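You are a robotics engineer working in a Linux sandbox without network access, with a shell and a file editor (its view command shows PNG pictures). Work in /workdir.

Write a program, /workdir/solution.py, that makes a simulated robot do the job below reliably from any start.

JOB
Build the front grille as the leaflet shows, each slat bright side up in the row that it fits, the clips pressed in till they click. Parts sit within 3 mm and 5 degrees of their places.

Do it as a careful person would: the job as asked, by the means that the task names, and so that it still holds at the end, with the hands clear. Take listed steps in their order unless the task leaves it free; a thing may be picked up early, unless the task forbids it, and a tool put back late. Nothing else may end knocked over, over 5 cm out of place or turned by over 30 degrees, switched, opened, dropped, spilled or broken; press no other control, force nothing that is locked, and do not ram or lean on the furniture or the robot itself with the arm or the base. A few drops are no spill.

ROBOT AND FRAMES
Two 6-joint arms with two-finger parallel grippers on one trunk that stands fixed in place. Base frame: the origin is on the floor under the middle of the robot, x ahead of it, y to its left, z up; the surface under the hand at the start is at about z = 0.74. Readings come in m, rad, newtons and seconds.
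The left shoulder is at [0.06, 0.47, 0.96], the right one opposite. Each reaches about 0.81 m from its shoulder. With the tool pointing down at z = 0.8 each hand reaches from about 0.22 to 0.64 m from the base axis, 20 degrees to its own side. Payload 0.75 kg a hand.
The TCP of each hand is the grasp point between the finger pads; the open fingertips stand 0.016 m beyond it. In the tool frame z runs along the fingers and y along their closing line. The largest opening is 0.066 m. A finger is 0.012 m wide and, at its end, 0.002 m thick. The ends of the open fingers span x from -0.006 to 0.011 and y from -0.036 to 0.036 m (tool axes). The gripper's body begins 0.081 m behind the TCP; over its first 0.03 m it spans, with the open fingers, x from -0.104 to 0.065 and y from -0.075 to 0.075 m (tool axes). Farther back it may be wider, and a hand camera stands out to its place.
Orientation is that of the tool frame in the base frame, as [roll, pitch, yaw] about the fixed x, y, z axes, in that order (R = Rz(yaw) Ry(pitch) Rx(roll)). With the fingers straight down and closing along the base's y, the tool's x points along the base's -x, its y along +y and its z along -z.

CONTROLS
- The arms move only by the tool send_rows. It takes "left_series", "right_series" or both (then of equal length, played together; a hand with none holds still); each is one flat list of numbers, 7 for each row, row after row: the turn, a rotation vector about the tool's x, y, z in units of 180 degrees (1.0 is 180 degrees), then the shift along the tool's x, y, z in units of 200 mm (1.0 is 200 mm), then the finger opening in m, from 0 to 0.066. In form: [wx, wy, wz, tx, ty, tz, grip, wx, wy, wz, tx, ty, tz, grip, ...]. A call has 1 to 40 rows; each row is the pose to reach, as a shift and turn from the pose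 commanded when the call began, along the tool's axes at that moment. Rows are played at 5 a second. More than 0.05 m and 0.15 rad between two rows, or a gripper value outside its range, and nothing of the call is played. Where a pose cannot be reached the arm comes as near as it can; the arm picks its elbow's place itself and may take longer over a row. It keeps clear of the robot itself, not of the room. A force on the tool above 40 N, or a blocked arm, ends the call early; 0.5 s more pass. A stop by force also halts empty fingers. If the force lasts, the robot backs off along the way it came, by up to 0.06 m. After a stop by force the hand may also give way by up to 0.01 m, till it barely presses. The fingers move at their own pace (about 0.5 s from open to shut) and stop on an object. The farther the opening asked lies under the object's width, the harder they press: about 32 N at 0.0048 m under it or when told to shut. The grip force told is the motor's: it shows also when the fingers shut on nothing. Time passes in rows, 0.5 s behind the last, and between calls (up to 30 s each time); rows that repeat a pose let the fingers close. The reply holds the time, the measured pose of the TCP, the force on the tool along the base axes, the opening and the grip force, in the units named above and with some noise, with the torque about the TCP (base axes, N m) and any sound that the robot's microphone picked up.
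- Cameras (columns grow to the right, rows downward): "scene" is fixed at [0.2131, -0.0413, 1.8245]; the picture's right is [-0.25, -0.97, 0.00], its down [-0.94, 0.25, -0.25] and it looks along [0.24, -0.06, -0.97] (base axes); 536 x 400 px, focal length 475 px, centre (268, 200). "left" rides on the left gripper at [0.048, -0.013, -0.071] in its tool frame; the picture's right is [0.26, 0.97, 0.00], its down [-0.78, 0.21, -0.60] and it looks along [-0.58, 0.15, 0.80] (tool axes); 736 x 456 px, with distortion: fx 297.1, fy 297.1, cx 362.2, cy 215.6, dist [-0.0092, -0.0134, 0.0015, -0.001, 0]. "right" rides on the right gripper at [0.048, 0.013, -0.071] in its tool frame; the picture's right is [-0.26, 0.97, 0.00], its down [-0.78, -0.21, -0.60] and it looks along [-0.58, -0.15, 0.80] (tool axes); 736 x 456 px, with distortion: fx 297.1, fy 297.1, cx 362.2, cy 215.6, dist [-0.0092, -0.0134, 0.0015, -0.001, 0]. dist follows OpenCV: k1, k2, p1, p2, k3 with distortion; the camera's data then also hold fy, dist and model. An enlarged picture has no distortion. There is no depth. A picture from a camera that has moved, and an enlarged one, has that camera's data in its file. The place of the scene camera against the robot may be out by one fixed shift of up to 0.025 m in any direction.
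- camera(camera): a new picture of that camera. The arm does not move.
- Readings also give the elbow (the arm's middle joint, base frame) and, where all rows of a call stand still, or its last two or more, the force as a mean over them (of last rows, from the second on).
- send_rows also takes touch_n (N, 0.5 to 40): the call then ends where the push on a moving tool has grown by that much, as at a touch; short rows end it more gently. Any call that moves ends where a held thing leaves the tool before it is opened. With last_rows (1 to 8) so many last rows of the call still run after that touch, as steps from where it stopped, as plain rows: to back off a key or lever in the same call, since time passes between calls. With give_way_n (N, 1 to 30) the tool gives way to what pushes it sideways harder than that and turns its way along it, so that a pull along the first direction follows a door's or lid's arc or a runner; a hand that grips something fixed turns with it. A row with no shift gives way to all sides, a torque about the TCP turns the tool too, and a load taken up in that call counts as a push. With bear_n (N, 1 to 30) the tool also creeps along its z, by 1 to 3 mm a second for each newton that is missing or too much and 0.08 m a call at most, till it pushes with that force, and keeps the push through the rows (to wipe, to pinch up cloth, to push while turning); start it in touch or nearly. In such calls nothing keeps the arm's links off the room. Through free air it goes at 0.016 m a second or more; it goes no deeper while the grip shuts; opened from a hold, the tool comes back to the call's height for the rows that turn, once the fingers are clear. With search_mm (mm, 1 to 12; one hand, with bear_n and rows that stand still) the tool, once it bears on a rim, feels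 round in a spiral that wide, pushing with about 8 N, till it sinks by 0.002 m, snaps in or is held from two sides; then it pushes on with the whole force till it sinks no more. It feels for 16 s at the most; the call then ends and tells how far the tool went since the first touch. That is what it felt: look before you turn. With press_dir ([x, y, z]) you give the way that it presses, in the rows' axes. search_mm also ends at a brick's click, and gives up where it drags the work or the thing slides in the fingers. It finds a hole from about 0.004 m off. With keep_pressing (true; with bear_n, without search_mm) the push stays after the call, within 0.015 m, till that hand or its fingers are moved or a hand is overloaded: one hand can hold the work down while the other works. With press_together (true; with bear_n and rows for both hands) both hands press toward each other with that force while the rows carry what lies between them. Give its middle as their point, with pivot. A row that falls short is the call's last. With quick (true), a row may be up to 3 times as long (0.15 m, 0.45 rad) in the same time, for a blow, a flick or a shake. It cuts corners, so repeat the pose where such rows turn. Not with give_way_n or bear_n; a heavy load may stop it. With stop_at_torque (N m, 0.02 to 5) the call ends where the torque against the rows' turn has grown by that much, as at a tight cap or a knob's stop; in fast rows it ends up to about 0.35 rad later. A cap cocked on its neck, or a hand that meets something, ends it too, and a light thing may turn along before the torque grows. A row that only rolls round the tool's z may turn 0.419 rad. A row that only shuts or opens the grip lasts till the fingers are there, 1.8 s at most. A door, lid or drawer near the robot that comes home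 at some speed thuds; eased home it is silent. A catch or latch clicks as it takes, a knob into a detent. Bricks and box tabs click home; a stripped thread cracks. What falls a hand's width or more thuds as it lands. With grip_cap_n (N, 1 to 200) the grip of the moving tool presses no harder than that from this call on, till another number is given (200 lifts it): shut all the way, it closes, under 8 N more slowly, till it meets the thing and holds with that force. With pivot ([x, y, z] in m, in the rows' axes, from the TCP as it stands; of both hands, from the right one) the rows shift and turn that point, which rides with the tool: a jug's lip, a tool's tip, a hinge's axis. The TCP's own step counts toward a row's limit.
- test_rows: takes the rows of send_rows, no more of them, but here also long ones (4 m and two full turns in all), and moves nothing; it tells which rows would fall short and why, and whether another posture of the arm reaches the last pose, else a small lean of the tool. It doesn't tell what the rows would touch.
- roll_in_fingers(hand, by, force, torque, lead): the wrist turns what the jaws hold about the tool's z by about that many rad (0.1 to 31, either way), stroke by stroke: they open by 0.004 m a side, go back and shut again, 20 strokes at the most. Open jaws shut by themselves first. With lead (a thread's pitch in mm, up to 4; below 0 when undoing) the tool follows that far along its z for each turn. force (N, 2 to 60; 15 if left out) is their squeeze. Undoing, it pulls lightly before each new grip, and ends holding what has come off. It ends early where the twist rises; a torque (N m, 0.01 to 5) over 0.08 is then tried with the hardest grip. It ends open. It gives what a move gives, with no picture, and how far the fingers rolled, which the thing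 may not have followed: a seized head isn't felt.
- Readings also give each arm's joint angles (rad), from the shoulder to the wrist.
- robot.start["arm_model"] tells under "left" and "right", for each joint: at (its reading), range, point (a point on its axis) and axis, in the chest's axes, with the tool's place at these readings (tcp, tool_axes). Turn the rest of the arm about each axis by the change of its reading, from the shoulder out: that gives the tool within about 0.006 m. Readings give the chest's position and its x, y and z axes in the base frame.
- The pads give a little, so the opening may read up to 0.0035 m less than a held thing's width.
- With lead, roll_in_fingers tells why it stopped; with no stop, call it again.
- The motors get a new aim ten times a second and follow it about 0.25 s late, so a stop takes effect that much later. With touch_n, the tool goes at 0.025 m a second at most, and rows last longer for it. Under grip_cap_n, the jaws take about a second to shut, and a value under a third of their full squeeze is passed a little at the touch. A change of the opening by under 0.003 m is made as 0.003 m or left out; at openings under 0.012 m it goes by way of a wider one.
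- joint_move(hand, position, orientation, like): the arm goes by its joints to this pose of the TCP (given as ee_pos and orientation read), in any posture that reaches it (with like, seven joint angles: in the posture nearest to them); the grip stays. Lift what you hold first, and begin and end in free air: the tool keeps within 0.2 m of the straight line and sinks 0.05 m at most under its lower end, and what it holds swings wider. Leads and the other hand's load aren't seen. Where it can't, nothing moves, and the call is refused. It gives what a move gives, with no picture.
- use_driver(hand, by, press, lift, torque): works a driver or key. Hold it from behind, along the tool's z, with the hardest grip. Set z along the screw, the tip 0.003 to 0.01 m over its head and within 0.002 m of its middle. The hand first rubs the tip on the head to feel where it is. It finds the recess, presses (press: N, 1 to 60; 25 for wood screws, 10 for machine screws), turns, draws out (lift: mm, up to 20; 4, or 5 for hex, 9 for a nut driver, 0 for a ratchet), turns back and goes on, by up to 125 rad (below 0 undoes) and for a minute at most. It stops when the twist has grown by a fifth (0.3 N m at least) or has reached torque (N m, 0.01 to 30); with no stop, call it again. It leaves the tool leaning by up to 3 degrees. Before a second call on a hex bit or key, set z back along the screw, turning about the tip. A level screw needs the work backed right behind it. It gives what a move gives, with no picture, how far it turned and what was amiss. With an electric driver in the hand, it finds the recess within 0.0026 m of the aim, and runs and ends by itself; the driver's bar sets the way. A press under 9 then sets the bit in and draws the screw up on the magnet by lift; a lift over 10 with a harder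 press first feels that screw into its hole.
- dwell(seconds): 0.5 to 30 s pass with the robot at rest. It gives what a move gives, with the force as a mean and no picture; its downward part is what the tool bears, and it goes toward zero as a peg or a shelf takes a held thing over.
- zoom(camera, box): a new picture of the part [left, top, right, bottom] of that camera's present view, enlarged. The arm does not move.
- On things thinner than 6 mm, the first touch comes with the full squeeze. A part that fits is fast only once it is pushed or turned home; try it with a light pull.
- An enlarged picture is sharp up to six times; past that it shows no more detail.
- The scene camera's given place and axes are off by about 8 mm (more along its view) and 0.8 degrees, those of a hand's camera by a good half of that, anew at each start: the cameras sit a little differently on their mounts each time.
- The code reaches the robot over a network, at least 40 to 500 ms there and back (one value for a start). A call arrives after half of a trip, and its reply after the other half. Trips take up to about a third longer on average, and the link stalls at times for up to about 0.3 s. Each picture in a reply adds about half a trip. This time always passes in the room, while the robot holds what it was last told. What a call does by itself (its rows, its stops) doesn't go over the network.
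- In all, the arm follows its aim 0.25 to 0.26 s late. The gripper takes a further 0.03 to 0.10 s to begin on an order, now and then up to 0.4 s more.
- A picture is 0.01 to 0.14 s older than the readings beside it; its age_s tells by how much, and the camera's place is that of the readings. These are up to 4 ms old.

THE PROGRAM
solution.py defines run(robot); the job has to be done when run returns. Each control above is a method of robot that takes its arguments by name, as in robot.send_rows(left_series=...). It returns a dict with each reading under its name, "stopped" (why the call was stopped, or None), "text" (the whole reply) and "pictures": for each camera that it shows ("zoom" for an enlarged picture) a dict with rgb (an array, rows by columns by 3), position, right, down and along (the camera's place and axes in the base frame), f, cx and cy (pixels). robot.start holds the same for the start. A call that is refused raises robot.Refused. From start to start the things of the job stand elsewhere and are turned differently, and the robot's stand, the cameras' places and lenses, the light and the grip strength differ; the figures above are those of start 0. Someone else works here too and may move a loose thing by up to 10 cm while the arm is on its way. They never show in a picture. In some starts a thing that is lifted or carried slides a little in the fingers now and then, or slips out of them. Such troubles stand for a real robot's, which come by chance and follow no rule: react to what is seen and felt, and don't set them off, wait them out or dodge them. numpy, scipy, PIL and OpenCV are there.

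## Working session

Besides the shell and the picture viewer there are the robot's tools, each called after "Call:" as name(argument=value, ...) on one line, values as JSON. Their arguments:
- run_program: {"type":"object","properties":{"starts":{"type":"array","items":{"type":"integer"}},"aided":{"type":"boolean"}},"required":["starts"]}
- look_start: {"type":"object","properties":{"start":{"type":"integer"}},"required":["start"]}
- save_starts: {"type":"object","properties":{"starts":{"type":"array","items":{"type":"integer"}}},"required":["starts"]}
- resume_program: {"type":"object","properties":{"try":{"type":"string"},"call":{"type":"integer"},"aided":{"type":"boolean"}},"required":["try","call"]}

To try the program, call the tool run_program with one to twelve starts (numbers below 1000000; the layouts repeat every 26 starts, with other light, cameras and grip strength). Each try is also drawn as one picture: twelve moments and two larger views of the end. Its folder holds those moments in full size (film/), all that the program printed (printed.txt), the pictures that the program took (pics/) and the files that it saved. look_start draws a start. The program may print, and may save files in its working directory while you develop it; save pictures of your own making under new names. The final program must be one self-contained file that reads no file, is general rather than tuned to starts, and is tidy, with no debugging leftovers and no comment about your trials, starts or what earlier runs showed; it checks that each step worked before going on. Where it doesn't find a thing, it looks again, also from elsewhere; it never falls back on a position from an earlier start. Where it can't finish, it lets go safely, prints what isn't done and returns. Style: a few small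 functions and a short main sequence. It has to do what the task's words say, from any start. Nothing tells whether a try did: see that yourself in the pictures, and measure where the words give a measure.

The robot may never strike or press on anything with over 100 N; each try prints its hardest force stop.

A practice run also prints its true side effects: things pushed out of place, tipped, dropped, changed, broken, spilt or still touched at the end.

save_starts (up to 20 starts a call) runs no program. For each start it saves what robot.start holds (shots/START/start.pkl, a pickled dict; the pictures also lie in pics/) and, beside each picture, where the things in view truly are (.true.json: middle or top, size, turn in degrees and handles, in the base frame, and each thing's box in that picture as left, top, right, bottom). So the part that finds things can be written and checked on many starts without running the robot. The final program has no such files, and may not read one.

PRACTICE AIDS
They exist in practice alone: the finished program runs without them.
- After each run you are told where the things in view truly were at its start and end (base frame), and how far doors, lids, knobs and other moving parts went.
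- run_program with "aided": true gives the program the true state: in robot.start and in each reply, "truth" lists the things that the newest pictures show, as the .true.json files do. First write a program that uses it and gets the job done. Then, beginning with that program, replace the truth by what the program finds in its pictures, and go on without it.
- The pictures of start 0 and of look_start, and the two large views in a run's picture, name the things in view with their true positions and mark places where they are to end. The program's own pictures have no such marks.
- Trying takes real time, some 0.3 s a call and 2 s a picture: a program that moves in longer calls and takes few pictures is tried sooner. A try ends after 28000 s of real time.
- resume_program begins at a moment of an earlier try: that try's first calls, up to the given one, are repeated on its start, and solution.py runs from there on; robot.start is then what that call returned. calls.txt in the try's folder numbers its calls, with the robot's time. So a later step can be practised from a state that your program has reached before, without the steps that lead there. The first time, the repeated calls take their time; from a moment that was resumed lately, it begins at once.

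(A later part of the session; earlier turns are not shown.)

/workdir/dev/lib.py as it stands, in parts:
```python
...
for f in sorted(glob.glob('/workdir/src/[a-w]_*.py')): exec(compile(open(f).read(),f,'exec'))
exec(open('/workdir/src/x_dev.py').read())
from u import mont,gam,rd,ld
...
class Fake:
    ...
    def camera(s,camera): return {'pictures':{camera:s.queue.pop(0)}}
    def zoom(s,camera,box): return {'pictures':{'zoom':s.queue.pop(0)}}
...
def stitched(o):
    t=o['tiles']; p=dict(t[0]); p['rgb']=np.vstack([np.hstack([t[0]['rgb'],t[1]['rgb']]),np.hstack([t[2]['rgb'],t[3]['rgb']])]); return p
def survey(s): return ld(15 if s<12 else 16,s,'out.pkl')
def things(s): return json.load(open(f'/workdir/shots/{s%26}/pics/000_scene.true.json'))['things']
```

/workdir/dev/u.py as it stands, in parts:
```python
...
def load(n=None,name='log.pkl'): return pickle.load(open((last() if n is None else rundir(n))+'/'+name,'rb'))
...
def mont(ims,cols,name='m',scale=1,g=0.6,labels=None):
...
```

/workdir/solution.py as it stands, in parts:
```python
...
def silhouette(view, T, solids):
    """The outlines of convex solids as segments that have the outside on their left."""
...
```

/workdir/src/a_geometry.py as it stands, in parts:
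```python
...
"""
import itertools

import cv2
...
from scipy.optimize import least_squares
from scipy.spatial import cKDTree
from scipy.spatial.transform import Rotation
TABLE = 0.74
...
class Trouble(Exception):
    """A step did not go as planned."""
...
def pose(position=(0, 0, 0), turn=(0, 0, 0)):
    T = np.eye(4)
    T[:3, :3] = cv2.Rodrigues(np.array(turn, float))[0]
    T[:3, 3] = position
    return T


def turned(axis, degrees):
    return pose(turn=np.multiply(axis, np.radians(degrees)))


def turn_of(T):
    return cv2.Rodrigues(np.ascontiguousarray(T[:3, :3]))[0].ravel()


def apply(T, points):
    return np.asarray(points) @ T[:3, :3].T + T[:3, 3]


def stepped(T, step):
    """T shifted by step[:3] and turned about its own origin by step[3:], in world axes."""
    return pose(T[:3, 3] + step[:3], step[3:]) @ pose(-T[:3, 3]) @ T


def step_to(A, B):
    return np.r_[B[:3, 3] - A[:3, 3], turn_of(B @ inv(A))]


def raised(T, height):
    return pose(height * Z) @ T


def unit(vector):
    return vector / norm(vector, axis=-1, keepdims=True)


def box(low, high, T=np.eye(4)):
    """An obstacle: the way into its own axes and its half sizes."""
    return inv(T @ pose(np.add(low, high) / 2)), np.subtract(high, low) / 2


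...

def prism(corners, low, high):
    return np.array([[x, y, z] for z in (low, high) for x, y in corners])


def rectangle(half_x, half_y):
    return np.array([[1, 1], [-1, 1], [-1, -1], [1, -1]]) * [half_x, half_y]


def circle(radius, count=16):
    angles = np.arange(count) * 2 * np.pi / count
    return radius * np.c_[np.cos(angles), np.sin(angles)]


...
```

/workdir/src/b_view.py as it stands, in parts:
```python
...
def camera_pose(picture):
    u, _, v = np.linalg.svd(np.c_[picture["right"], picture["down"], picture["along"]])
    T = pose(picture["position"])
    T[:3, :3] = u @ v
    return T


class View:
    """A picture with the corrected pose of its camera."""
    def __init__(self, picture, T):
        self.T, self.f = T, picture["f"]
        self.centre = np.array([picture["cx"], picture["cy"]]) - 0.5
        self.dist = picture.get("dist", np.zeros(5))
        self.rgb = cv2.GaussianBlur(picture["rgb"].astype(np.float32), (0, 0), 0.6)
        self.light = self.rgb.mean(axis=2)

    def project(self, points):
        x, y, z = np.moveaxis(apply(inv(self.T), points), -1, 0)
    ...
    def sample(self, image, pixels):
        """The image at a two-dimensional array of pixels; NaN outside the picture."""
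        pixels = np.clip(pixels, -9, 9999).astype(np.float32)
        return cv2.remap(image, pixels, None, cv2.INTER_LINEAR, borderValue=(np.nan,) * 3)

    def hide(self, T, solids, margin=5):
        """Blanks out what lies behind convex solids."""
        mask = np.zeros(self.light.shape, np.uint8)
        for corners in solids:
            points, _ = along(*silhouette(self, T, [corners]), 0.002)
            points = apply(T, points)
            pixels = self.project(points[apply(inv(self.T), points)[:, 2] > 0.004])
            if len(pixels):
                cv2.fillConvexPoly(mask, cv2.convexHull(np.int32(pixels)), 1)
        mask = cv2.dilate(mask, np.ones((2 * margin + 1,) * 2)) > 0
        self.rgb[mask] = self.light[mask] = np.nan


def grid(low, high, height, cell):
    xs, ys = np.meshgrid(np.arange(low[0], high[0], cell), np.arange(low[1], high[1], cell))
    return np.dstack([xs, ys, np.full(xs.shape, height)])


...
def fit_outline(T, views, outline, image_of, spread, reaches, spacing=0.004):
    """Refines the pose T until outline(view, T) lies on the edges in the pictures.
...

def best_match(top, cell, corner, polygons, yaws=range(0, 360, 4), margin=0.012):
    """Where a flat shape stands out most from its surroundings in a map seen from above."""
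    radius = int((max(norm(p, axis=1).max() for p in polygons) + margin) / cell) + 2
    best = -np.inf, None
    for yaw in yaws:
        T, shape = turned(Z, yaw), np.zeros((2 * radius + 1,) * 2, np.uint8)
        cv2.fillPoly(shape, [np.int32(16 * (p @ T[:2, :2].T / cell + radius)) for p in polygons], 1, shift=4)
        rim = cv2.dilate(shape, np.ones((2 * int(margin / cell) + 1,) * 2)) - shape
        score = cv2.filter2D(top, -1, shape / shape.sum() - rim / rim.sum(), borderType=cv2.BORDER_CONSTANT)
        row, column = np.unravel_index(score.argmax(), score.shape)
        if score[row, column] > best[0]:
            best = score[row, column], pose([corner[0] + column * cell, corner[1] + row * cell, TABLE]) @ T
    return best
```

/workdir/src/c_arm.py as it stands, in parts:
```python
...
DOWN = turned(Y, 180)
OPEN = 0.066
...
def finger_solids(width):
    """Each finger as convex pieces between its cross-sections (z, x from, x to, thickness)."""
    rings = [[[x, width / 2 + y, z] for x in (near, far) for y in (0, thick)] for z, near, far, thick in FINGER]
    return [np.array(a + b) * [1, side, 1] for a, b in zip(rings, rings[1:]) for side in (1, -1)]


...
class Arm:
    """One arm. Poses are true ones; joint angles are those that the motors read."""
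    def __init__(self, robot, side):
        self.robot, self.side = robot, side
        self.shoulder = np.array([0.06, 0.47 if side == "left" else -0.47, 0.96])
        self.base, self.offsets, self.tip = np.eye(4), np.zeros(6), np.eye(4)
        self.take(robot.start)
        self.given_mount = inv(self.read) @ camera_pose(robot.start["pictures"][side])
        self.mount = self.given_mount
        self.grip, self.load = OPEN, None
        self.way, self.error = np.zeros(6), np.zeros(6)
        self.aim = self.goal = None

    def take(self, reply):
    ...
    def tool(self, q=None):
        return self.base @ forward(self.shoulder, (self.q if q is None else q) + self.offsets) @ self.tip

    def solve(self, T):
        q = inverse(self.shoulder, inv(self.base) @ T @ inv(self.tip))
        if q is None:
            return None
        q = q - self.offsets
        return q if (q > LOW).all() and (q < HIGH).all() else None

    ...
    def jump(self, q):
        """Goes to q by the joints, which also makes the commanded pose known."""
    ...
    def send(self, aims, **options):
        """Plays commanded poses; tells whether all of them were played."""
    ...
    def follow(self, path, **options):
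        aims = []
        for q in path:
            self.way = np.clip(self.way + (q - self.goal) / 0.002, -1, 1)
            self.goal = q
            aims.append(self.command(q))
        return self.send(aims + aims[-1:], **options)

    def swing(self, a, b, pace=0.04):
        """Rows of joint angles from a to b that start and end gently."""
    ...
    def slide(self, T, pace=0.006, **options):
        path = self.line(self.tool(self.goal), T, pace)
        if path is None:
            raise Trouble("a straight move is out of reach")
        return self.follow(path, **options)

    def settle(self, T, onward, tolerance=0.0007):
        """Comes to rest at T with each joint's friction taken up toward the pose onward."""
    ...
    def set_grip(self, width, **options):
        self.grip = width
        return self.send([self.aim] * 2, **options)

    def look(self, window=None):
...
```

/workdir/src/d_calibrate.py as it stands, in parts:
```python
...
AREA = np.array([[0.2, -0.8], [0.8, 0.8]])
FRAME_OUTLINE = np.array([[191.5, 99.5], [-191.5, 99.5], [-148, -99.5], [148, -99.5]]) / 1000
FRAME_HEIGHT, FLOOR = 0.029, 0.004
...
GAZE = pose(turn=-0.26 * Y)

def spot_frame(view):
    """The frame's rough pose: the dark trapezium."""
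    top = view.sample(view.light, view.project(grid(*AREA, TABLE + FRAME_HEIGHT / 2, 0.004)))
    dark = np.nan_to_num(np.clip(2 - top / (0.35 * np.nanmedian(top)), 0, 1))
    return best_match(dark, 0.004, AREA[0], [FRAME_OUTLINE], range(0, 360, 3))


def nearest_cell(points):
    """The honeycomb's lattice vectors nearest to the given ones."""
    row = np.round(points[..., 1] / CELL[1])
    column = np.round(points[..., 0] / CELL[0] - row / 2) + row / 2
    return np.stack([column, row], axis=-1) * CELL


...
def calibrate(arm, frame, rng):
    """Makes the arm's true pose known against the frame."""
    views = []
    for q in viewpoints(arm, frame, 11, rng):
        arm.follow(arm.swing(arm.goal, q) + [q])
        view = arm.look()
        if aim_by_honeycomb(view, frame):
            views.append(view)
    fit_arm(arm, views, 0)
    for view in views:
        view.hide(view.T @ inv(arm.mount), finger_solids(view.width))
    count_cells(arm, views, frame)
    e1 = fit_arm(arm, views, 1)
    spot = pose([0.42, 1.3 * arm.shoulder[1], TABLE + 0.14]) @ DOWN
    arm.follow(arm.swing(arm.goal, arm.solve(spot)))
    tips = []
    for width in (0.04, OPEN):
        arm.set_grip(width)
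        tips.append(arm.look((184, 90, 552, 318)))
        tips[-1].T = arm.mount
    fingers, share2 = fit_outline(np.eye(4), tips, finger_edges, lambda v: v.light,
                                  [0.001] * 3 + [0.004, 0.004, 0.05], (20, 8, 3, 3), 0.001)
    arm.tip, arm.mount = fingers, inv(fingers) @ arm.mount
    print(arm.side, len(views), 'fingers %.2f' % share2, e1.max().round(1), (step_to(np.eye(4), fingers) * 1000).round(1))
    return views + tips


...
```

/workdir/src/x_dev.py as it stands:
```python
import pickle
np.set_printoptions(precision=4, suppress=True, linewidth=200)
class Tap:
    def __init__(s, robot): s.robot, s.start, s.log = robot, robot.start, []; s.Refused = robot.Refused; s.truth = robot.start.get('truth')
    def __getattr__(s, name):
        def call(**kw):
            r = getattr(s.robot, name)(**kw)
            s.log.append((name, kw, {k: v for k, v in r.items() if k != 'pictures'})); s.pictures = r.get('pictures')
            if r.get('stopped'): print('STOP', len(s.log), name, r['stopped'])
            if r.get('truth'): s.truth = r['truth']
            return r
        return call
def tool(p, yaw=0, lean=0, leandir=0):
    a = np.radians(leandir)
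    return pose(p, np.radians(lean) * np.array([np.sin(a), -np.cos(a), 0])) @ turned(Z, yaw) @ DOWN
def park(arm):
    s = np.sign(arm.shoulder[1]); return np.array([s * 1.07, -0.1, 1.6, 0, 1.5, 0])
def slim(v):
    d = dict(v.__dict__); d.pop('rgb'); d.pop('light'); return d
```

View /workdir/tmp/m.png

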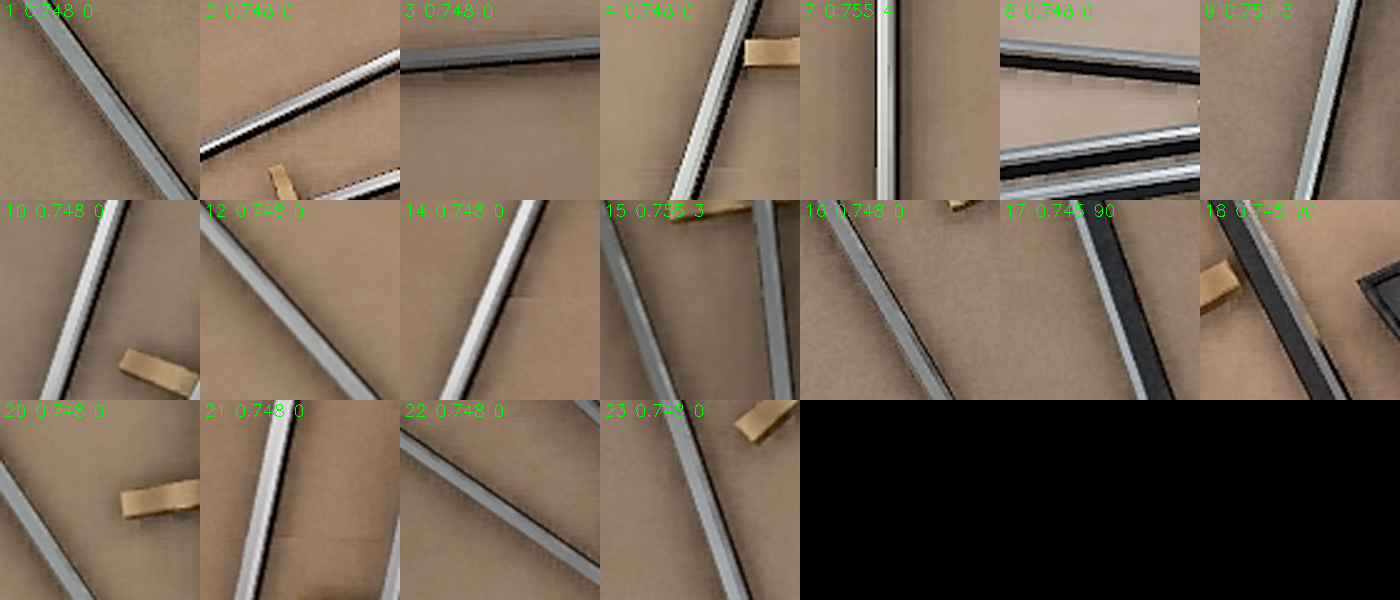

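```bash
cd /workdir; python3 - <<'E'
import re
s=open('src/b_view.py').read()
i=s.index('def best_match')
s=s[:i]+'''def best_matches(view, image, area, height, cell, polygons, yaws, margin):
    """The flat poses at which a shape stands out from its surroundings, with scores, best first."""
    def stamp(canvas, T, corner):
        corners = [np.int32(16 * (p @ T[:2, :2].T + T[:2, 3] - corner) / cell) for p in polygons]
        for polygon in corners:
            cv2.fillPoly(canvas, [polygon], 1, shift=4)
        return canvas, cv2.dilate(canvas, np.ones((2 * round(margin / cell) + 1,) * 2))

    top = np.nan_to_num(view.sample(image, view.project(grid(*area, height, cell))))
    radius = int((max(norm(p, axis=1).max() for p in polygons) + margin) / cell) + 2
    best, best_yaw = np.full(top.shape, -1.0), np.zeros(top.shape)
    for yaw in yaws:
        shape, wider = stamp(np.zeros((2 * radius + 1,) * 2, np.uint8), turned(Z, yaw), -radius * cell)
        kernel = shape / shape.sum() - (wider - shape) / (wider - shape).sum()
        score = cv2.filter2D(top, -1, kernel, borderType=cv2.BORDER_CONSTANT)
        best_yaw[score > best], best = yaw, np.maximum(best, score)
    while True:
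        row, column = np.unravel_index(best.argmax(), best.shape)
        T = pose([*(area[0] + cell * np.array([column, row])), height]) @ turned(Z, best_yaw[row, column])
        yield best[row, column], T
        best[stamp(np.zeros(top.shape, np.uint8), T, area[0])[1] > 0] = best[row, column] = -1
'''
s=s.replace('''        self.light = self.rgb.mean(axis=2)
''','''        self.light = self.rgb.mean(axis=2)
        self.warmth = self.rgb[..., 0] - self.rgb[..., 2]
''').replace("self.rgb[mask] = self.light[mask] = np.nan","self.rgb[mask] = self.light[mask] = self.warmth[mask] = np.nan")
open('src/b_view.py','w').write(s)
s=open('src/d_calibrate.py').read()
i=s.index('def spot_frame'); j=s.index('def nearest_cell')
s=s[:i]+'''def usual(view, image):
    """The image's value on the bare table."""
    top = view.sample(np.dstack([image, view.warmth / (view.light + 20)]), view.project(grid(*AREA, TABLE, 0.01)))
    return np.median(top[..., 0][top[..., 1] > 0.12])


def darkness(view):
    return np.clip(2 - view.light / (0.35 * usual(view, view.light)), 0, 1)


def spot_frame(view):
    """The frame's rough pose: the dark trapezium."""
    _, T = next(best_matches(view, darkness(view), AREA, TABLE + FRAME_HEIGHT / 2, 0.004,
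                             [FRAME_OUTLINE], range(0, 360, 3), 0.012))
    return raised(T, -FRAME_HEIGHT / 2)


def register(view):
    """Finds the frame and corrects the scene camera's pose so that the frame stands on the table."""
    seen, _ = fit_outline(spot_frame(view), [view], frame_edges, lambda v: v.light,
                          [0.01, 0.01, 0.03, 0.01, 0.01, 0.05], (14, 6, 3, 3))
    frame = pose([*seen[:2, 3], TABLE], np.arctan2(seen[1, 0], seen[0, 0]) * Z)
    view.T = frame @ inv(seen) @ view.T
    return frame


'''+s[j:]
open('src/d_calibrate.py','w').write(s)
s=open('src/x_dev.py').read()
s=s.replace("d.pop('light');","d.pop('light'); d.pop('warmth');")
open('src/x_dev.py','w').write(s)
E
cd dev; cat > s3.py <<'E'
from lib import *
ims=[]
def tp(t): return pose(t['centre'])@turned(Z,t['yaw'])
for s in range(24):
    o=survey(s); p=stitched(o); v=View(p,camera_pose(p)); t0=time.time(); fr=register(v)
    th={t['name']:t for t in things(s)}
    W=fr@inv(raised(tp(th['grille frame']),-0.015))
    print(s,(step_to(np.eye(4),W)[[2,5]]*1000).round(),((fr[:2,3]-th['grille frame']['centre'][:2])*1000).round(),round(usual(v,v.light)),round(usual(v,v.warmth)),end=' | ')
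    if s in (0,1,5,13) and 'grille surround' in th:
        T=W@tp(th['grille surround']); T[2,3]=0.755
        ims.append(np.nan_to_num(v.sample(v.rgb,v.project(apply(T,grid([-.2,-.11],[.2,.11],0,0.0006))))).astype('uint8'))
mont(ims,2,'m',g=0.8)
E
python3 s3.py
```

```text
0 [ 0. -8.] [18. 15.] 109 58 | 1 [ 0. -6.] [-23.  -6.] 101 48 | 2 [  0. -18.] [12. -3.] 109 58 | 3 [-0.  4.] [ 17. -21.] 92 45 | 4 [-0.  2.] [ 10. -13.] 111 52 | 5 [ 0. -1.] [-3. 20.] 123 55 | 6 [0. 0.] [ 6. -5.] 103 50 | 7 [ 0. -9.] [ 9. -3.] 104 50 | 8 [0. 4.] [-4. 33.] 128 41 | 9 [-0.  1.] [  9. -18.] 100 41 | 10 [ 0. -1.] [-4.  4.] 95 41 | 11 [ -0. -24.] [ 13. -15.] 107 54 | 12 [ 0. -2.] [-10.   8.] 105 55 | 13 [-0.  0.] [-5. 17.] 110 50 | 14 [0. 1.] [ 6. -3.] 98 51 | 15 [ 0. -5.] [ 2. 31.] 86 42 | 16 [ 0. -7.] [-10.   7.] 103 47 | 17 [ 0. -9.] [-12. -12.] 98 45 | 18 [ 0. -8.] [24. 10.] 114 60 | 19 [ 0. -2.] [-11.  -5.] 102 48 | 20 [ 0. 13.] [-26.  29.] 103 48 | 21 [ 0. -4.] [-10.  14.] 98 56 | 22 [ 0. -4.] [5. 1.] 90 45 | 23 [ 0. -3.] [10.  0.] 96 46 | 
```

View /workdir/tmp/m.png

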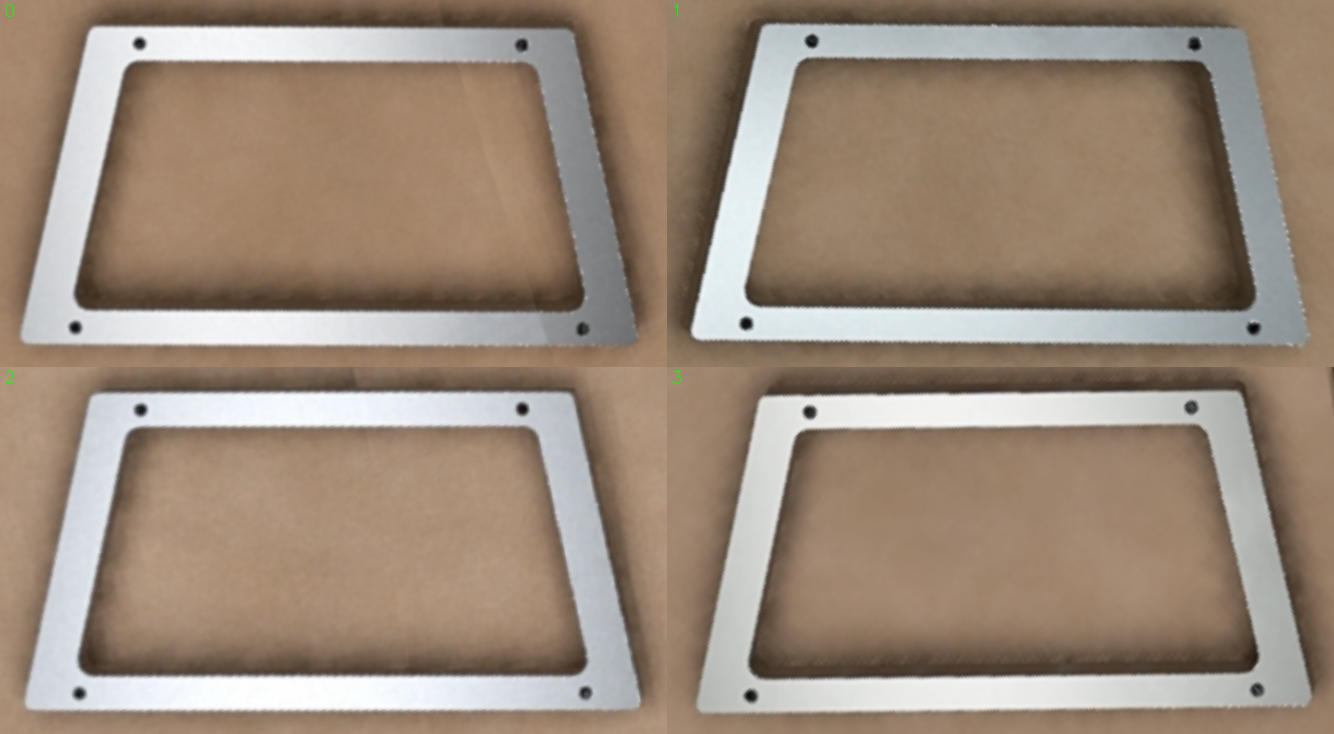

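```bash
cd /workdir; python3 - <<'E'
s=open('src/a_geometry.py').read()
i=s.index('def box('); j=s.index('def prism')
s=s[:i]+s[j:]
s=s.replace("from scipy.spatial import cKDTree","from scipy.spatial import ConvexHull, cKDTree")
s=s.replace('''def circle(''','''def box(low, high):
    return np.array(list(itertools.product(*zip(low, high))), float)


def circle(''')
s+='''

class Body:
    """Convex solids, each given by its corners."""

    def __init__(self, solids):
        self.solids = solids
        hulls = [ConvexHull(corners) for corners in solids]
        self.planes = [np.unique(hull.equations.round(7), axis=0) for hull in hulls]
        shares = np.linspace(0, 1, 9)[:, None]
        self.points = np.vstack([hull.points[a] + shares * (hull.points[b] - hull.points[a]) for hull in hulls
                                 for face in hull.simplices for a, b in zip(face, np.roll(face, 1))])
        self.points = np.unique(self.points.round(6), axis=0)
        self.middle = (self.points.min(axis=0) + self.points.max(axis=0)) / 2
        self.radius = norm(self.points - self.middle, axis=1).max()

    def distance(self, points):
        return min((planes[:, :3] @ points.T + planes[:, 3:]).max(axis=0).min() for planes in self.planes)


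def gap(a, A, b, B):
    """How far the body a at the pose A is from b at B; below zero where they overlap."""
    T = inv(B) @ A
    apart = norm(apply(T, a.middle) - b.middle) - a.radius - b.radius
    return apart if apart > 0.03 else min(b.distance(apply(T, a.points)), a.distance(apply(inv(T), b.points)))
'''
open('src/a_geometry.py','w').write(s)
E
cat > src/e_parts.py <<'E'
# ---------------------------------------------------------------- finding parts

SLAT_LENGTHS = [0.330, 0.318, 0.306, 0.294, 0.282]
SLAT_SECTION = np.array([[-5, -8], [5, -8], [5, 5], [2.5, 8], [-2.5, 8], [-5, 5]]) / 1000
SURROUND_OUTER = np.array([[186, 95], [-186, 95], [-145, -95], [145, -95]]) / 1000
SURROUND_INNER = np.array([[155, 75], [-155, 75], [-123, -75], [123, -75]]) / 1000
SURROUND_HEIGHT = 0.015
RAILS = [np.r_[SURROUND_OUTER[[k - 1, k]], SURROUND_INNER[[k, k - 1]]] for k in range(4)]
POSTS = 0.055 * np.outer([-1.5, -0.5, 0.5, 1.5], X)


def disc(radius):
    return cv2.getStructuringElement(cv2.MORPH_ELLIPSE, (2 * int(radius) + 1,) * 2)


def pixels_per_metre(view):
    return view.f / (view.T[2, 3] - TABLE) * abs(view.T[2, 2])


def greyness(view):
    """One on metal and black plastic, zero on the table."""
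    return np.nan_to_num(np.clip(1.5 - 2 * view.warmth / usual(view, view.warmth), 0, 1))


def narrow(view, image, width):
    """The image without the things in it that are wider than width."""
    return cv2.morphologyEx(image, cv2.MORPH_TOPHAT, disc(pixels_per_metre(view) * width / 2))


def above(matches, least):
    return [T for _, T in itertools.takewhile(lambda match: match[0] > least, matches)]


def slat_solid(length):
    return np.array([[x, y, z] for x in (-length / 2, length / 2) for y, z in SLAT_SECTION])


def spot_slats(view, area):
    """Rough poses and lengths of the grey bars in a view."""
    image, steps, found = narrow(view, greyness(view), 0.05), np.arange(-0.25, 0.25, 0.001), []
    for T in above(best_matches(view, image, area, TABLE + 0.02, 0.002, [rectangle(0.13, 0.004)],
                                np.arange(0, 180, 1.5), 0.012), 0.4):
        lines = view.sample(image, view.project(apply(T, np.outer(steps, X) + 0.003 * np.outer([-1, 0, 1], Y)[:, None])))
        bare = steps[~(lines.max(axis=0) > 0.5)]
        start, end = bare[bare < 0].max(initial=-1), bare[bare >= 0].min(initial=1)
        if 0.2 < end - start < 0.4:
            found.append((T @ pose((start + end) / 2 * X), end - start))
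    return found


def spot_surround(view, area):
    matches = best_matches(view, narrow(view, greyness(view), 0.08), area, TABLE + SURROUND_HEIGHT, 0.004,
                           RAILS, range(0, 360, 3), 0.012)
    return next(matches)


def yellowness(view):
    return np.nan_to_num(np.clip(4 * view.warmth / (view.rgb[..., 0] + 20) - 1.6, 0, 1))


def spot_stand(view, area):
    return next(best_matches(view, yellowness(view), area, TABLE + 0.005, 0.002,
                             [rectangle(0.103, 0.024)], range(0, 180, 3), 0.012))


def spot_clips(view, area):
    """Rough places of small black things, the likeliest first."""
    matches = best_matches(view, darkness(view), area, TABLE + 0.015, 0.002, [circle(0.007)], [0], 0.014)
    return matches
E
cd dev; cat > s4.py <<'E'
from lib import *
ims=[]
def tp(t): return pose(t['centre'])@turned(Z,t['yaw'])
for s in range(24):
    o=survey(s); p=stitched(o); v=View(p,camera_pose(p)); t0=time.time(); fr=register(v)
    th={t['name']:t for t in things(s)}
    W=fr@inv(raised(tp(th['grille frame']),-0.015))
    sc,su=spot_surround(v,AREA); sc2,st=spot_stand(v,AREA)
    e=lambda T,n: (step_to(W@tp(th[n]),T)[[0,1,5]]*[1e3,1e3,57.3]).round().astype(int) if n in th else None
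    v.hide(su,[prism(SURROUND_OUTER,-0.015,0)]); v.hide(fr,[prism(FRAME_OUTLINE,0,FRAME_HEIGHT)])
    sl=spot_slats(v,AREA); out=[]
    for T,L in sl:
        t=min([t for t in th.values() if 'grille slat' in t['name']],key=lambda t:abs(apply(inv(T)@W,t['centre'])[1]))
        d=apply(inv(T)@W,t['centre'])*1000; out.append('%d,%d,%d'%(d[0],d[1],1000*(L-t['size'][0])))
    m=list(itertools.islice(spot_clips(v,AREA),7)); cl=[apply(W,t['centre']) for t in things(s) if t['name']=='push clip']
    print(s,'sur %.2f'%sc,e(su,'grille surround'),'st %.2f'%sc2,e(st,'clip stand'),out,' '.join('%.2f%s'%(a,'*' if cl and min(norm(c[:2]-T[:2,3]) for c in cl)<0.04 else '') for a,T in m),'%.0fs'%(time.time()-t0))
E
python3 s4.py
```

```text
0 sur 0.81 [ 2 -1 -1] st 0.87 [   0    1 -180] ['1,-1,4', '2,-1,5', '1,-1,4', '1,0,5', '1,0,5'] 0.92* 0.84* 0.84* 0.79* 0.61 0.61 0.59 3s
1 sur 0.81 [0 1 1] st 0.84 [ -1   2 179] ['2,2,0', '0,0,2', '0,0,3', '0,0,3', '0,0,3'] 0.90* 0.88* 0.79* 0.79* 0.57 0.56 0.53 3s
2 sur 0.84 [ 6  0 -1] st 0.77 [  -1    0 -180] ['4,6,1', '0,1,4', '0,3,3'] 0.91* 0.91* 0.90* 0.65 0.63 0.62 0.62 3s
3 sur 0.69 [-2 -2 -1] st 0.78 None ['1,-5,0', '-1,0,5', '0,0,5', '0,-1,5', '0,2,6'] 0.80 0.76 0.75* 0.68 0.66 0.64 0.62 3s
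4 sur 0.82 [0 1 0] st 0.86 [  1  -1 180] ['0,-5,0', '1,0,4', '1,0,2', '1,-1,4', '1,-1,2'] 0.92* 0.83* 0.83* 0.79* 0.62 0.61 0.59 3s
5 sur 0.85 [0 1 0] st 0.84 [  -1    1 -180] ['0,1,0', '0,1,4', '-1,1,4', '-1,0,4', '-1,1,5'] 0.93* 0.93* 0.92* 0.85* 0.74 0.73 0.59 3s
6 sur 0.76 [-3 -1 -1] st 0.83 [  0  -3 180] ['6,1,-7', '6,2,-8', '1,1,5', '0,1,4', '8,1,-12'] 0.86 0.81* 0.80* 0.67* 0.66* 0.58 0.57 3s
7 sur 0.78 [ 1  0 -1] st 0.84 [  -1    2 -180] ['-1,-1,3', '0,-2,5', '1,0,4', '0,-1,5', '0,-1,5'] 0.88* 0.86* 0.86* 0.84* 0.65 0.61 0.60 3s
8 sur 0.75 [-2 -3  0] st 0.71 [ -2  -4 179] ['6,-5,0', '-4,-11,4', '3,10,5', '12,-29,-1', '-1,10,2'] 0.79* 0.76 0.76 0.75 0.75 0.73 0.73 3s
9 sur 0.83 [ 0  1 -1] st 0.85 [  0   0 180] ['0,0,5', '0,0,9', '-1,0,5', '-1,0,4', '0,0,6'] 0.92* 0.92* 0.91* 0.84* 0.65 0.61 0.60 3s
10 sur 0.85 [1 2 1] st 0.86 [  0   1 179] ['4,2,3', '0,0,4', '-1,2,4', '0,2,4', '-1,2,4'] 0.93* 0.93* 0.83* 0.80* 0.63 0.60 0.60 3s
11 sur 0.62 [2 1 1] st 0.78 [  -2    0 -180] ['0,0,12', '0,0,12', '0,0,12', '0,1,12', '0,-1,12'] 0.74* 0.74* 0.69 0.69* 0.68 0.65 0.63* 3s
12 sur 0.78 [0 2 0] st 0.87 [  -1    2 -180] ['4,3,0', '0,0,2', '1,0,3', '2,0,2', '1,0,2'] 0.91* 0.88* 0.85* 0.79* 0.62 0.59 0.58 3s
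13 sur 0.80 [-2  0  0] st 0.84 [ -1  -1 180] ['-1,0,5', '-1,0,5', '-2,0,6', '-1,0,6', '-1,0,5'] 0.90* 0.82* 0.81* 0.80 0.79* 0.67 0.64 3s
14 sur 0.81 [-3 -1 -2] st 0.87 [  0  -1 180] ['2,-2,0', '-3,0,4', '-3,-1,4', '3,0,4', '-3,-2,3'] 0.91* 0.84* 0.83* 0.79* 0.66 0.66 0.65 3s
15 sur 0.82 [ 4  1 -1] st 0.86 [ -2   0 179] ['3,-1,1', '-1,1,5', '-1,2,5', '-1,1,4', '-1,2,5'] 0.92* 0.92* 0.84* 0.81* 0.79 0.77 0.59 3s
16 sur 0.81 [-2 -2 -1] st 0.83 [ -2  -2 178] ['2,2,2', '0,-1,4', '0,0,3', '0,0,3', '1,0,4'] 0.90* 0.90* 0.83* 0.78* 0.54 0.53 0.53 3s
17 sur 0.81 [ 0 -2 -1] st 0.88 [  -1   -1 -179] ['2,1,3', '-1,-3,0', '1,1,3', '2,0,3', '1,1,3'] 0.90* 0.89* 0.85* 0.79* 0.77 0.74 0.68 3s
18 sur 0.78 [4 2 1] st 0.82 [   0    0 -180] ['1,0,4', '6,-1,1', '2,0,4', '1,0,4', '1,-1,4'] 0.89* 0.89* 0.82* 0.78* 0.69 0.66 0.66 3s
19 sur 0.81 [-3  1  0] st 0.87 [   0    0 -180] ['2,0,2', '3,0,3', '2,1,3', '2,0,3', '2,1,2'] 0.92* 0.91* 0.91* 0.77* 0.58 0.58 0.57 3s
20 sur 0.84 [-4  0 -1] st 0.84 [  -1   -2 -180] ['2,3,5', '1,1,1', '2,0,2', '1,0,2', '2,0,3'] 0.91* 0.84* 0.82* 0.78* 0.63 0.56 0.55 3s
21 sur 0.81 [2 1 1] st 0.84 [   0    1 -180] ['-1,-4,1', '0,0,3', '0,0,3', '0,0,4', '0,0,4'] 0.93* 0.85* 0.84* 0.84* 0.62 0.60 0.60 3s
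22 sur 0.82 [1 1 0] st 0.86 None ['4,0,2', '0,0,4', '-1,0,4', '-1,0,4', '-1,1,4'] 0.92 0.92 0.87 0.85* 0.61 0.56 0.55 3s
23 sur 0.80 [ 1 -1  0] st 0.91 [  -1    0 -179] ['4,1,3', '0,0,5', '0,0,6', '0,0,6', '0,0,6'] 0.86* 0.84* 0.80* 0.80* 0.60 0.60 0.57 3s
```

```bash
cd /workdir; cat >> src/e_parts.py <<'E'


def slat_ends(view, T, height):
    """Where the first sharp changes lie along a slat's top, on either side of its middle."""
    ends, steps = [], np.arange(0.09, 0.22, 0.0004)
    for way in (-1, 1):
        lines = apply(T, np.outer(way * steps, X) + height * Z + 0.001 * np.outer([-1, 0, 1], Y)[:, None])
        colours = view.sample(view.rgb, view.project(lines)).mean(axis=0)
        change = np.nan_to_num(norm(colours[5:] - colours[:-5], axis=1))
        first = np.argmax(change > max(12, 0.3 * change.max()))
        peak = change[first:first + 9]
        ends.append(way * (steps[first] + 0.001 + 0.0004 * np.average(range(len(peak)), weights=peak ** 4 + 1e-9)))
    return ends


def measure_slat(views, guess):
    """The pose and length of the slat near guess, or None."""
    def fit(roll):
        def sides(view, T):
            edges = zip(*silhouette(view, T, [apply(turned(X, roll), slat_solid(0.24))]))
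            return zip(*[(a, b) for a, b in edges if norm(a - b) > 0.1])
        return *fit_outline(guess, views, sides, lambda v: v.warmth,
                            [0, 0.004, 0.01, 0, 0.04, 0.02], (9, 5, 3, 3)), roll

    def shine(across):
        line = apply(T, np.outer(np.linspace(-0.1, 0.1, 20), X) + [0, across, height])
        return np.mean([np.nanmean(v.sample(v.light, v.project(line)[None])) / usual(v, v.light) for v in views])

    T, share, roll = max(map(fit, (0, 90)), key=lambda result: result[1])
    height = 0.005 if roll else 0.008
    if roll and shine(0.006) > shine(-0.006):
        roll = -90
    ends = np.array([slat_ends(view, T, height) for view in views])
    LOG('slat', round(share, 2), roll, round(shine(0), 2), (ends * 1000).round(1).ravel(), round(T[2, 3], 4))
    if share < 0.6 or np.ptp(ends, axis=0).max() > 0.003:
        return None
    start, end = ends.mean(axis=0)
    return T @ pose((start + end) / 2 * X) @ turned(X, roll), end - start
E
cat > src/f_bench.py <<'E'
# ---------------------------------------------------------------- moving about

TIP = np.array([0.0034, 0, 0.0157])


@functools.lru_cache(maxsize=None)
def hand_body(width):
    return Body(finger_solids(width) + [box([-0.104, -0.075, -0.2], [0.065, 0.075, -0.081]),
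                                        box([0.028, -0.035, -0.081], [0.07, 0.035, -0.066])])


class Bench:
    """Both arms, and the things on the table that they have to keep clear of."""

    def __init__(self, robot):
        self.robot = robot
        self.arms = [Arm(robot, side) for side in ("left", "right")]
        self.things = {"table": (Body([box([-1, -2, 0], [2, 2, TABLE])]), np.eye(4)),
                       "robot": (Body([box([-1, -2, 0], [0.19, 2, 0.9])]), np.eye(4))}

    def other(self, arm):
        return self.arms[arm is self.arms[0]]

    def gaps(self, arm, T):
        """The gap from the hand at T, with what it holds, to each thing and to the other hand."""
        other = self.other(arm)
        mine = [(hand_body(round(arm.width, 3)), T)] + ([(arm.load.body, T @ arm.held)] if arm.load else [])
        things = [*self.things.values(), (hand_body(round(other.width, 3)), other.tool())]
        if other.load:
            things.append((other.load.body, other.tool() @ other.held))
        return np.array([min(gap(*body, *thing) for body in mine) for thing in things])

    def travel(self, arm, q):
        """Takes the arm to q, by a higher and nearer way where the straight one is not free."""
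        if arm.lost:
            arm.jump(arm.goal)
        ends = [arm.tool(arm.goal), arm.tool(q)]
        needed = np.minimum(0.025, np.minimum(*[self.gaps(arm, T) for T in ends]) - 0.002)
        best = -0.012, None
        for rise, back in ((0, 0), (0.04, 0.01), (0.08, 0.04), (0.14, 0.02), (0.06, 0.1), (0.14, 0.1), (0.2, 0.15)):
            vias = [arm.solve(pose(rise * Z + back * unit((arm.shoulder - T[:3, 3]) * [1, 1, 0])) @ T) for T in ends]
            stops = [arm.goal] + [via for via in vias if via is not None and rise] + [q]
            path = [row for a, b in zip(stops, stops[1:]) for row in arm.swing(a, b)]
            spare = min((self.gaps(arm, arm.tool(row)) - needed).min() for row in path)
            best = max(best, (spare, path), key=lambda option: option[0])
            if spare >= 0:
                break
        LOG('travel', arm.side, rise, back, round(best[0], 4))
        if best[1] is None:
            raise Trouble(f"there is no free way for the {arm.side} arm")
        if not arm.follow(best[1]):
            raise Trouble(f"the {arm.side} arm was stopped: {arm.reply['stopped']}")

    def park(self, *arms):
        for arm in arms:
            if arm.goal is not arm.parked and norm(arm.goal - arm.parked) > 0.01:
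                self.travel(arm, arm.parked)

    def look_at(self, point, spins, distance, shifts):
        """Views of a point from above, one for each shift of the gaze; the hand leans if it must."""
        arms = sorted((arm for arm in self.arms if not arm.load), key=lambda arm: norm(arm.shoulder - point))
        for lean, arm in itertools.product(np.arange(0, 0.7, 0.1), arms):
            tilt = lean * unit(np.cross(point - arm.shoulder, Z))
            options = []
            for spin in spins:
                gazes = [pose(point, tilt) @ pose(turn=spin * Z) @ shift @ pose(distance * Z) @ DOWN for shift in shifts]
                path = [arm.solve(gaze @ inv(GAZE) @ pose(-arm.mount[:3, 3])) for gaze in gazes]
                if all(q is not None for q in path):
                    options.append(path)
            for path in sorted(options, key=lambda path: abs(path[0][5] - arm.goal[5])):
                if all(self.gaps(arm, arm.tool(q))[:len(self.things)].min() > 0.015 for q in path):
                    return self.look_along(arm, path)
        raise Trouble("no hand can look at a place")

    def look_along(self, arm, path):
        if not self.other(arm).load:
            self.park(self.other(arm))
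        if arm.grip != OPEN:
            arm.set_grip(OPEN)
        views = []
        for q in path:
            self.travel(arm, q)
            arm.send([arm.aim])
            views.append(arm.look())
            views[-1].hide(views[-1].T @ inv(arm.mount), finger_solids(arm.width))
        return views

    def overview(self):
        """The scene camera's whole view, put together from four enlarged quarters."""
        self.park(*self.arms)
        height, width = np.array(self.robot.start["pictures"]["scene"]["rgb"].shape[:2]) // 2
        quarters = [self.robot.zoom(camera="scene", box=[x, y, x + int(width), y + int(height)])["pictures"]["zoom"]
                    for y in (0, int(height)) for x in (0, int(width))]
        a, b, c, d = (quarter["rgb"] for quarter in quarters)
        picture = dict(quarters[0], rgb=np.vstack([np.hstack([a, b]), np.hstack([c, d])]))
        return View(picture, camera_pose(picture) if self.scene_pose is None else self.scene_pose)

    scene_pose = None
E
python3 - <<'E'
s=open('/workdir/src/a_geometry.py').read()
s=s.replace("import itertools\n","import functools\nimport itertools\n")
open('/workdir/src/a_geometry.py','w').write(s)
s=open('/workdir/src/c_arm.py').read()
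s=s.replace("self.grip, self.load = OPEN, None","self.grip, self.load, self.held = OPEN, None, None")
s=s.replace("        self.aim = self.goal = None\n","        self.parked = np.array([1.07 * np.sign(self.shoulder[1]), -0.1, 1.6, 0, 1.5, 0])\n        self.aim, self.goal, self.lost = None, self.q, True\n")
open('/workdir/src/c_arm.py','w').write(s)
s=open('/workdir/src/d_calibrate.py').read()
s=s.replace("    print(arm.side, len(views)","    LOG(arm.side, len(views)")
open('/workdir/src/d_calibrate.py','w').write(s)
s=open('/workdir/src/x_dev.py').read()
s+='''_log = []
def LOG(*a):
    _log.append(' '.join(str(x) for x in a))
    if _log_file: open(_log_file, 'a').write('%s %s\\n' % (len(_tap[0].log) if _tap else '', _log[-1]))
_log_file = None; _tap = []
def mm(x): return (np.asarray(x) * 1000).round(1)
'''
s=s.replace("s.truth = robot.start.get('truth')\n","s.truth = robot.start.get('truth'); _tap[:] = [s]; globals()['_log_file'] = 'log.txt'\n",1)
s=s.replace("if r.get('stopped'): print('STOP', len(s.log), name, r['stopped'])","if r.get('stopped'): LOG('STOP', name, r['stopped'])")
open('/workdir/src/x_dev.py','w').write(s)
E
cat > src/x_slat.py <<'E'
class Part: pass
def tpose(t): return pose(t['centre']) @ turned(Z, t['yaw'])
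def run(robot):
    robot = Tap(robot); rng = np.random.default_rng(0); out = {}
    try:
        b = Bench(robot)
        for a in b.arms: a.jump(a.parked)
        scene = b.overview(); frame = register(scene); b.scene_pose = scene.T
        b.things['frame'] = Body([prism(FRAME_OUTLINE, 0, FRAME_HEIGHT)]), frame
        arm = b.arms[0]; calibrate(arm, frame, rng)
        out['cal'] = dict(base=arm.base, offsets=arm.offsets, mount=arm.mount, tip=arm.tip, frame=frame)
        scene.hide(frame, [prism(FRAME_OUTLINE, 0, FRAME_HEIGHT)])
        rough = spot_slats(scene, [[0.2, frame[1, 3]], [0.8, 0.8]])
        for k, (G, L) in enumerate(rough): b.things['slat%d' % k] = Body([slat_solid(L)]), G
        for row, length in enumerate(SLAT_LENGTHS):
            k = sorted(range(len(rough)), key=lambda k: -rough[k][1])[row]; G = rough[k][0]
            yaw = turn_of(G)[2]
            views = b.look_at(G[:3, 3], [yaw + np.pi / 2, yaw - np.pi / 2], 0.24, [turned(Y, -10), turned(Y, 10)])
            T, L = measure_slat(views, G); LOG('length', mm(L - length), mm(step_to(G, T)))
            del b.things['slat%d' % k]
            target = frame @ pose([0, 0.054 - 0.027 * row, 0.016])
            opts = []
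            for lean in (0, 10, -10, 20, -20, 30, -30):
                grasp = pose([0, 0, -0.0055 + 0.005 * abs(np.sin(np.radians(lean)))]) @ turned(Y, lean) @ DOWN @ pose(-TIP)
                for s1, s2 in itertools.product((0, 180), (0, 180)):
                    A, B = T @ turned(Z, s1) @ grasp, target @ turned(Z, s2) @ grasp
                    if all(arm.solve(raised(P, h)) is not None for P in (A, B) for h in (-0.005, 0.06)): opts.append((lean, s1, s2, A, B, grasp))
            lean, s1, s2, A, B, grasp = opts[0]; LOG('grasp', lean, s1, s2)
            arm.set_grip(0.024); b.travel(arm, arm.solve(raised(A, 0.05)))
            n, miss = arm.settle(raised(A, 0.018), A); LOG('settle', n, mm(miss), mm(arm.error))
            arm.look(); arm.slide(A, 0.005); LOG('down', mm(step_to(arm.tool(), A)))
            before = arm.tool(); arm.set_grip(0); LOG('closed', mm(step_to(arm.tool(), A)), mm(arm.width), arm.reply['left_finger_force'])
            d = step_to(inv(grasp), inv(arm.tool()) @ T @ turned(Z, s1)); d[[1, 3, 5]] = 0
            arm.load = Part(); arm.load.body = Body([slat_solid(length)]); arm.held = stepped(inv(grasp), d); LOG('held', mm(d))
            arm.slide(raised(A, 0.05), 0.01)
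            B = target @ turned(Z, s2) @ inv(arm.held)
            b.travel(arm, arm.solve(raised(B, 0.05)))
            n, miss = arm.settle(raised(B, 0.021), B); LOG('settle', n, mm(miss), mm(arm.error), mm(arm.width))
            arm.look(); robot.camera(camera='scene'); tr = {t['name']: t for t in robot.truth}
            for t in tr.values():
                if abs(t['size'][0] - length) < 0.002 and 'grille frame' in tr: LOG('truth in frame', mm(apply(inv(tpose(tr['grille frame'])), t['centre']) + 0.015 * Z), t['yaw'] - tr['grille frame']['yaw'], t['tilt'], 'believed', mm((inv(frame) @ arm.tool() @ arm.held)[:3, 3]))
            for h in (0.012, 0.004, -0.002, -0.008):
                arm.slide(raised(B, h), 0.004); LOG('in', h, mm(step_to(target @ turned(Z, s2), arm.tool() @ arm.held)[:3] @ frame[:3, :3]), mm(step_to(B, arm.tool())[3:] @ frame[:3, :3]), arm.reply['left_wrist_force'])
            arm.slide(raised(B, 0.0), 0.004)
            arm.load = None; arm.set_grip(0.019); arm.slide(raised(B, 0.05), 0.01)
        yaw = turn_of(frame)[2]
        for x in (-0.15, 0.15):
            try: b.look_at(apply(frame, [x, 0, 0.02]), [yaw + k * np.pi / 2 for k in range(4)], 0.16, [np.eye(4)])
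            except Trouble: pass
    finally:
        out['log'] = robot.log
        pickle.dump(out, open('out.pkl', 'wb'))
E
cat > mk.sh <<'E'
#!/bin/bash
cd /workdir/src; cat [a-w]_*.py x_dev.py x_$1.py > ../solution.py; python3 -c "import ast;ast.parse(open('../solution.py').read())"
E
chmod +x mk.sh; sed -i 's/        arms = sorted((arm for arm in self.arms if not arm.load)/        arms = sorted((arm for arm in self.arms if not arm.load and arm.offsets.any())/' src/f_bench.py; ./mk.sh slat
```

```text
(no output)
```

Call:
run_program(starts=[13,19,22], aided=true)

```text
start 13: the program crashed; ended at 77 s after 40 calls; force stops 0; side effects: none; picture: runs/017_start13/film.png
truly, at the start (base frame, m): grille frame middle [0.414, 0.022, 0.755], turned 77.0 degrees; shortest grille slat middle [0.49, 0.385, 0.76], turned 0.0 degrees; short grille slat middle [0.49, 0.505, 0.76], turned 0.0 degrees; medium grille slat middle [0.49, 0.345, 0.76], turned 0.0 degrees; long grille slat middle [0.49, 0.425, 0.76], turned 0.0 degrees; longest grille slat middle [0.49, 0.465, 0.76], turned 0.0 degrees; grille surround middle [0.475, -0.321, 0.747], turned -171.0 degrees; push clip middle [0.604, 0.241, 0.747], turned -50.0 degrees; push clip middle [0.62, 0.127, 0.766], turned -90.0 degrees; push clip middle [0.618, 0.057, 0.752], turned 7.0 degrees; push clip middle [0.609, -0.03, 0.747], turned 60.0 degrees; slat rest middle [0.49, 0.425, 0.746], turned 0.0 degrees; clip stand middle [0.62, 0.1, 0.757], turned -90.0 degrees
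truly, at the end (base frame, m): grille frame middle [0.414, 0.022, 0.755], turned 77.0 degrees; shortest grille slat middle [0.49, 0.385, 0.76], turned 0.0 degrees; short grille slat middle [0.49, 0.505, 0.76], turned 0.0 degrees; medium grille slat middle [0.49, 0.345, 0.76], turned 0.0 degrees; long grille slat middle [0.49, 0.425, 0.76], turned 0.0 degrees; longest grille slat middle [0.49, 0.465, 0.76], turned 0.0 degrees; grille surround middle [0.475, -0.321, 0.747], turned -171.0 degrees; push clip middle [0.604, 0.241, 0.747], turned -50.0 degrees; push clip middle [0.62, 0.127, 0.766], turned -90.0 degrees; push clip middle [0.618, 0.057, 0.752], turned 7.0 degrees; push clip middle [0.609, -0.03, 0.747], turned 60.0 degrees; slat rest middle [0.49, 0.425, 0.746], turned 0.0 degrees; clip stand middle [0.62, 0.1, 0.757], turned -90.0 degrees
Traceback (most recent call last):
  File "solution.py", line 850, in run
    T, L = measure_slat(views, G); LOG('length', mm(L - length), mm(step_to(G, T)))
    ^^^^
TypeError: cannot unpack non-iterable NoneType object

start 19: the program crashed; ended at 77 s after 39 calls; force stops 0; side effects: none; picture: runs/017_start19/film.png
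truly, at the start (base frame, m): grille frame middle [0.395, -0.036, 0.755], turned -88.0 degrees; shortest grille slat middle [0.416, 0.271, 0.76], turned -4.0 degrees; short grille slat middle [0.425, 0.391, 0.76], turned -4.0 degrees; medium grille slat middle [0.413, 0.231, 0.76], turned -4.0 degrees; long grille slat middle [0.419, 0.311, 0.76], turned -4.0 degrees; longest grille slat middle [0.422, 0.351, 0.76], turned -4.0 degrees; grille surround middle [0.454, -0.472, 0.747], turned -135.0 degrees; push clip middle [0.579, 0.095, 0.752], turned 100.0 degrees; push clip middle [0.589, 0.031, 0.766], turned -69.0 degrees; push clip middle [0.609, -0.02, 0.766], turned -69.0 degrees; push clip middle [0.629, -0.071, 0.766], turned -69.0 degrees; slat rest middle [0.419, 0.311, 0.746], turned -4.0 degrees; clip stand middle [0.599, 0.006, 0.757], turned -69.0 degrees
truly, at the end (base frame, m): grille frame middle [0.395, -0.036, 0.755], turned -88.0 degrees; shortest grille slat middle [0.416, 0.271, 0.76], turned -4.0 degrees; short grille slat middle [0.425, 0.391, 0.76], turned -4.0 degrees; medium grille slat middle [0.413, 0.231, 0.76], turned -4.0 degrees; long grille slat middle [0.419, 0.311, 0.76], turned -4.0 degrees; longest grille slat middle [0.422, 0.351, 0.76], turned -4.0 degrees; grille surround middle [0.454, -0.472, 0.747], turned -135.0 degrees; push clip middle [0.579, 0.095, 0.752], turned 100.0 degrees; push clip middle [0.589, 0.031, 0.766], turned -69.0 degrees; push clip middle [0.609, -0.02, 0.766], turned -69.0 degrees; push clip middle [0.629, -0.071, 0.766], turned -69.0 degrees; slat rest middle [0.419, 0.311, 0.746], turned -4.0 degrees; clip stand middle [0.599, 0.006, 0.757], turned -69.0 degrees
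Traceback (most recent call last):
  File "solution.py", line 850, in run
    T, L = measure_slat(views, G); LOG('length', mm(L - length), mm(step_to(G, T)))
    ^^^^
TypeError: cannot unpack non-iterable NoneType object

start 22: the program crashed; ended at 221 s after 124 calls; force stops 0; side effects: none; picture: runs/017_start22/film.png
truly, at the start (base frame, m): grille frame middle [0.394, 0.003, 0.755], turned -80.0 degrees; shortest grille slat middle [0.459, 0.306, 0.76], turned -5.0 degrees; short grille slat middle [0.472, 0.478, 0.748], turned -177.0 degrees; medium grille slat middle [0.455, 0.266, 0.76], turned -5.0 degrees; long grille slat middle [0.462, 0.346, 0.76], turned -5.0 degrees; longest grille slat middle [0.465, 0.385, 0.76], turned -5.0 degrees; grille surround middle [0.435, -0.425, 0.747], turned 27.0 degrees; push clip middle [0.565, 0.085, 0.747], turned 14.0 degrees; slat rest middle [0.462, 0.346, 0.746], turned -5.0 degrees
truly, at the end (base frame, m): grille frame middle [0.393, 0.004, 0.755], turned -80.0 degrees; shortest grille slat middle [0.459, 0.306, 0.76], turned -5.0 degrees; short grille slat middle [0.472, 0.478, 0.748], turned -177.0 degrees; medium grille slat middle [0.391, 0.027, 0.765], turned 100.0 degrees; long grille slat middle [0.419, 0.009, 0.756], turned -80.0 degrees; longest grille slat middle [0.446, 0.013, 0.756], turned 100.0 degrees; grille surround middle [0.435, -0.425, 0.747], turned 27.0 degrees; push clip middle [0.565, 0.085, 0.747], turned 14.0 degrees; slat rest middle [0.462, 0.346, 0.746], turned -5.0 degrees
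Traceback (most recent call last):
  File "solution.py", line 850, in run
    T, L = measure_slat(views, G); LOG('length', mm(L - length), mm(step_to(G, T)))
    ^^^^
TypeError: cannot unpack non-iterable NoneType object
```

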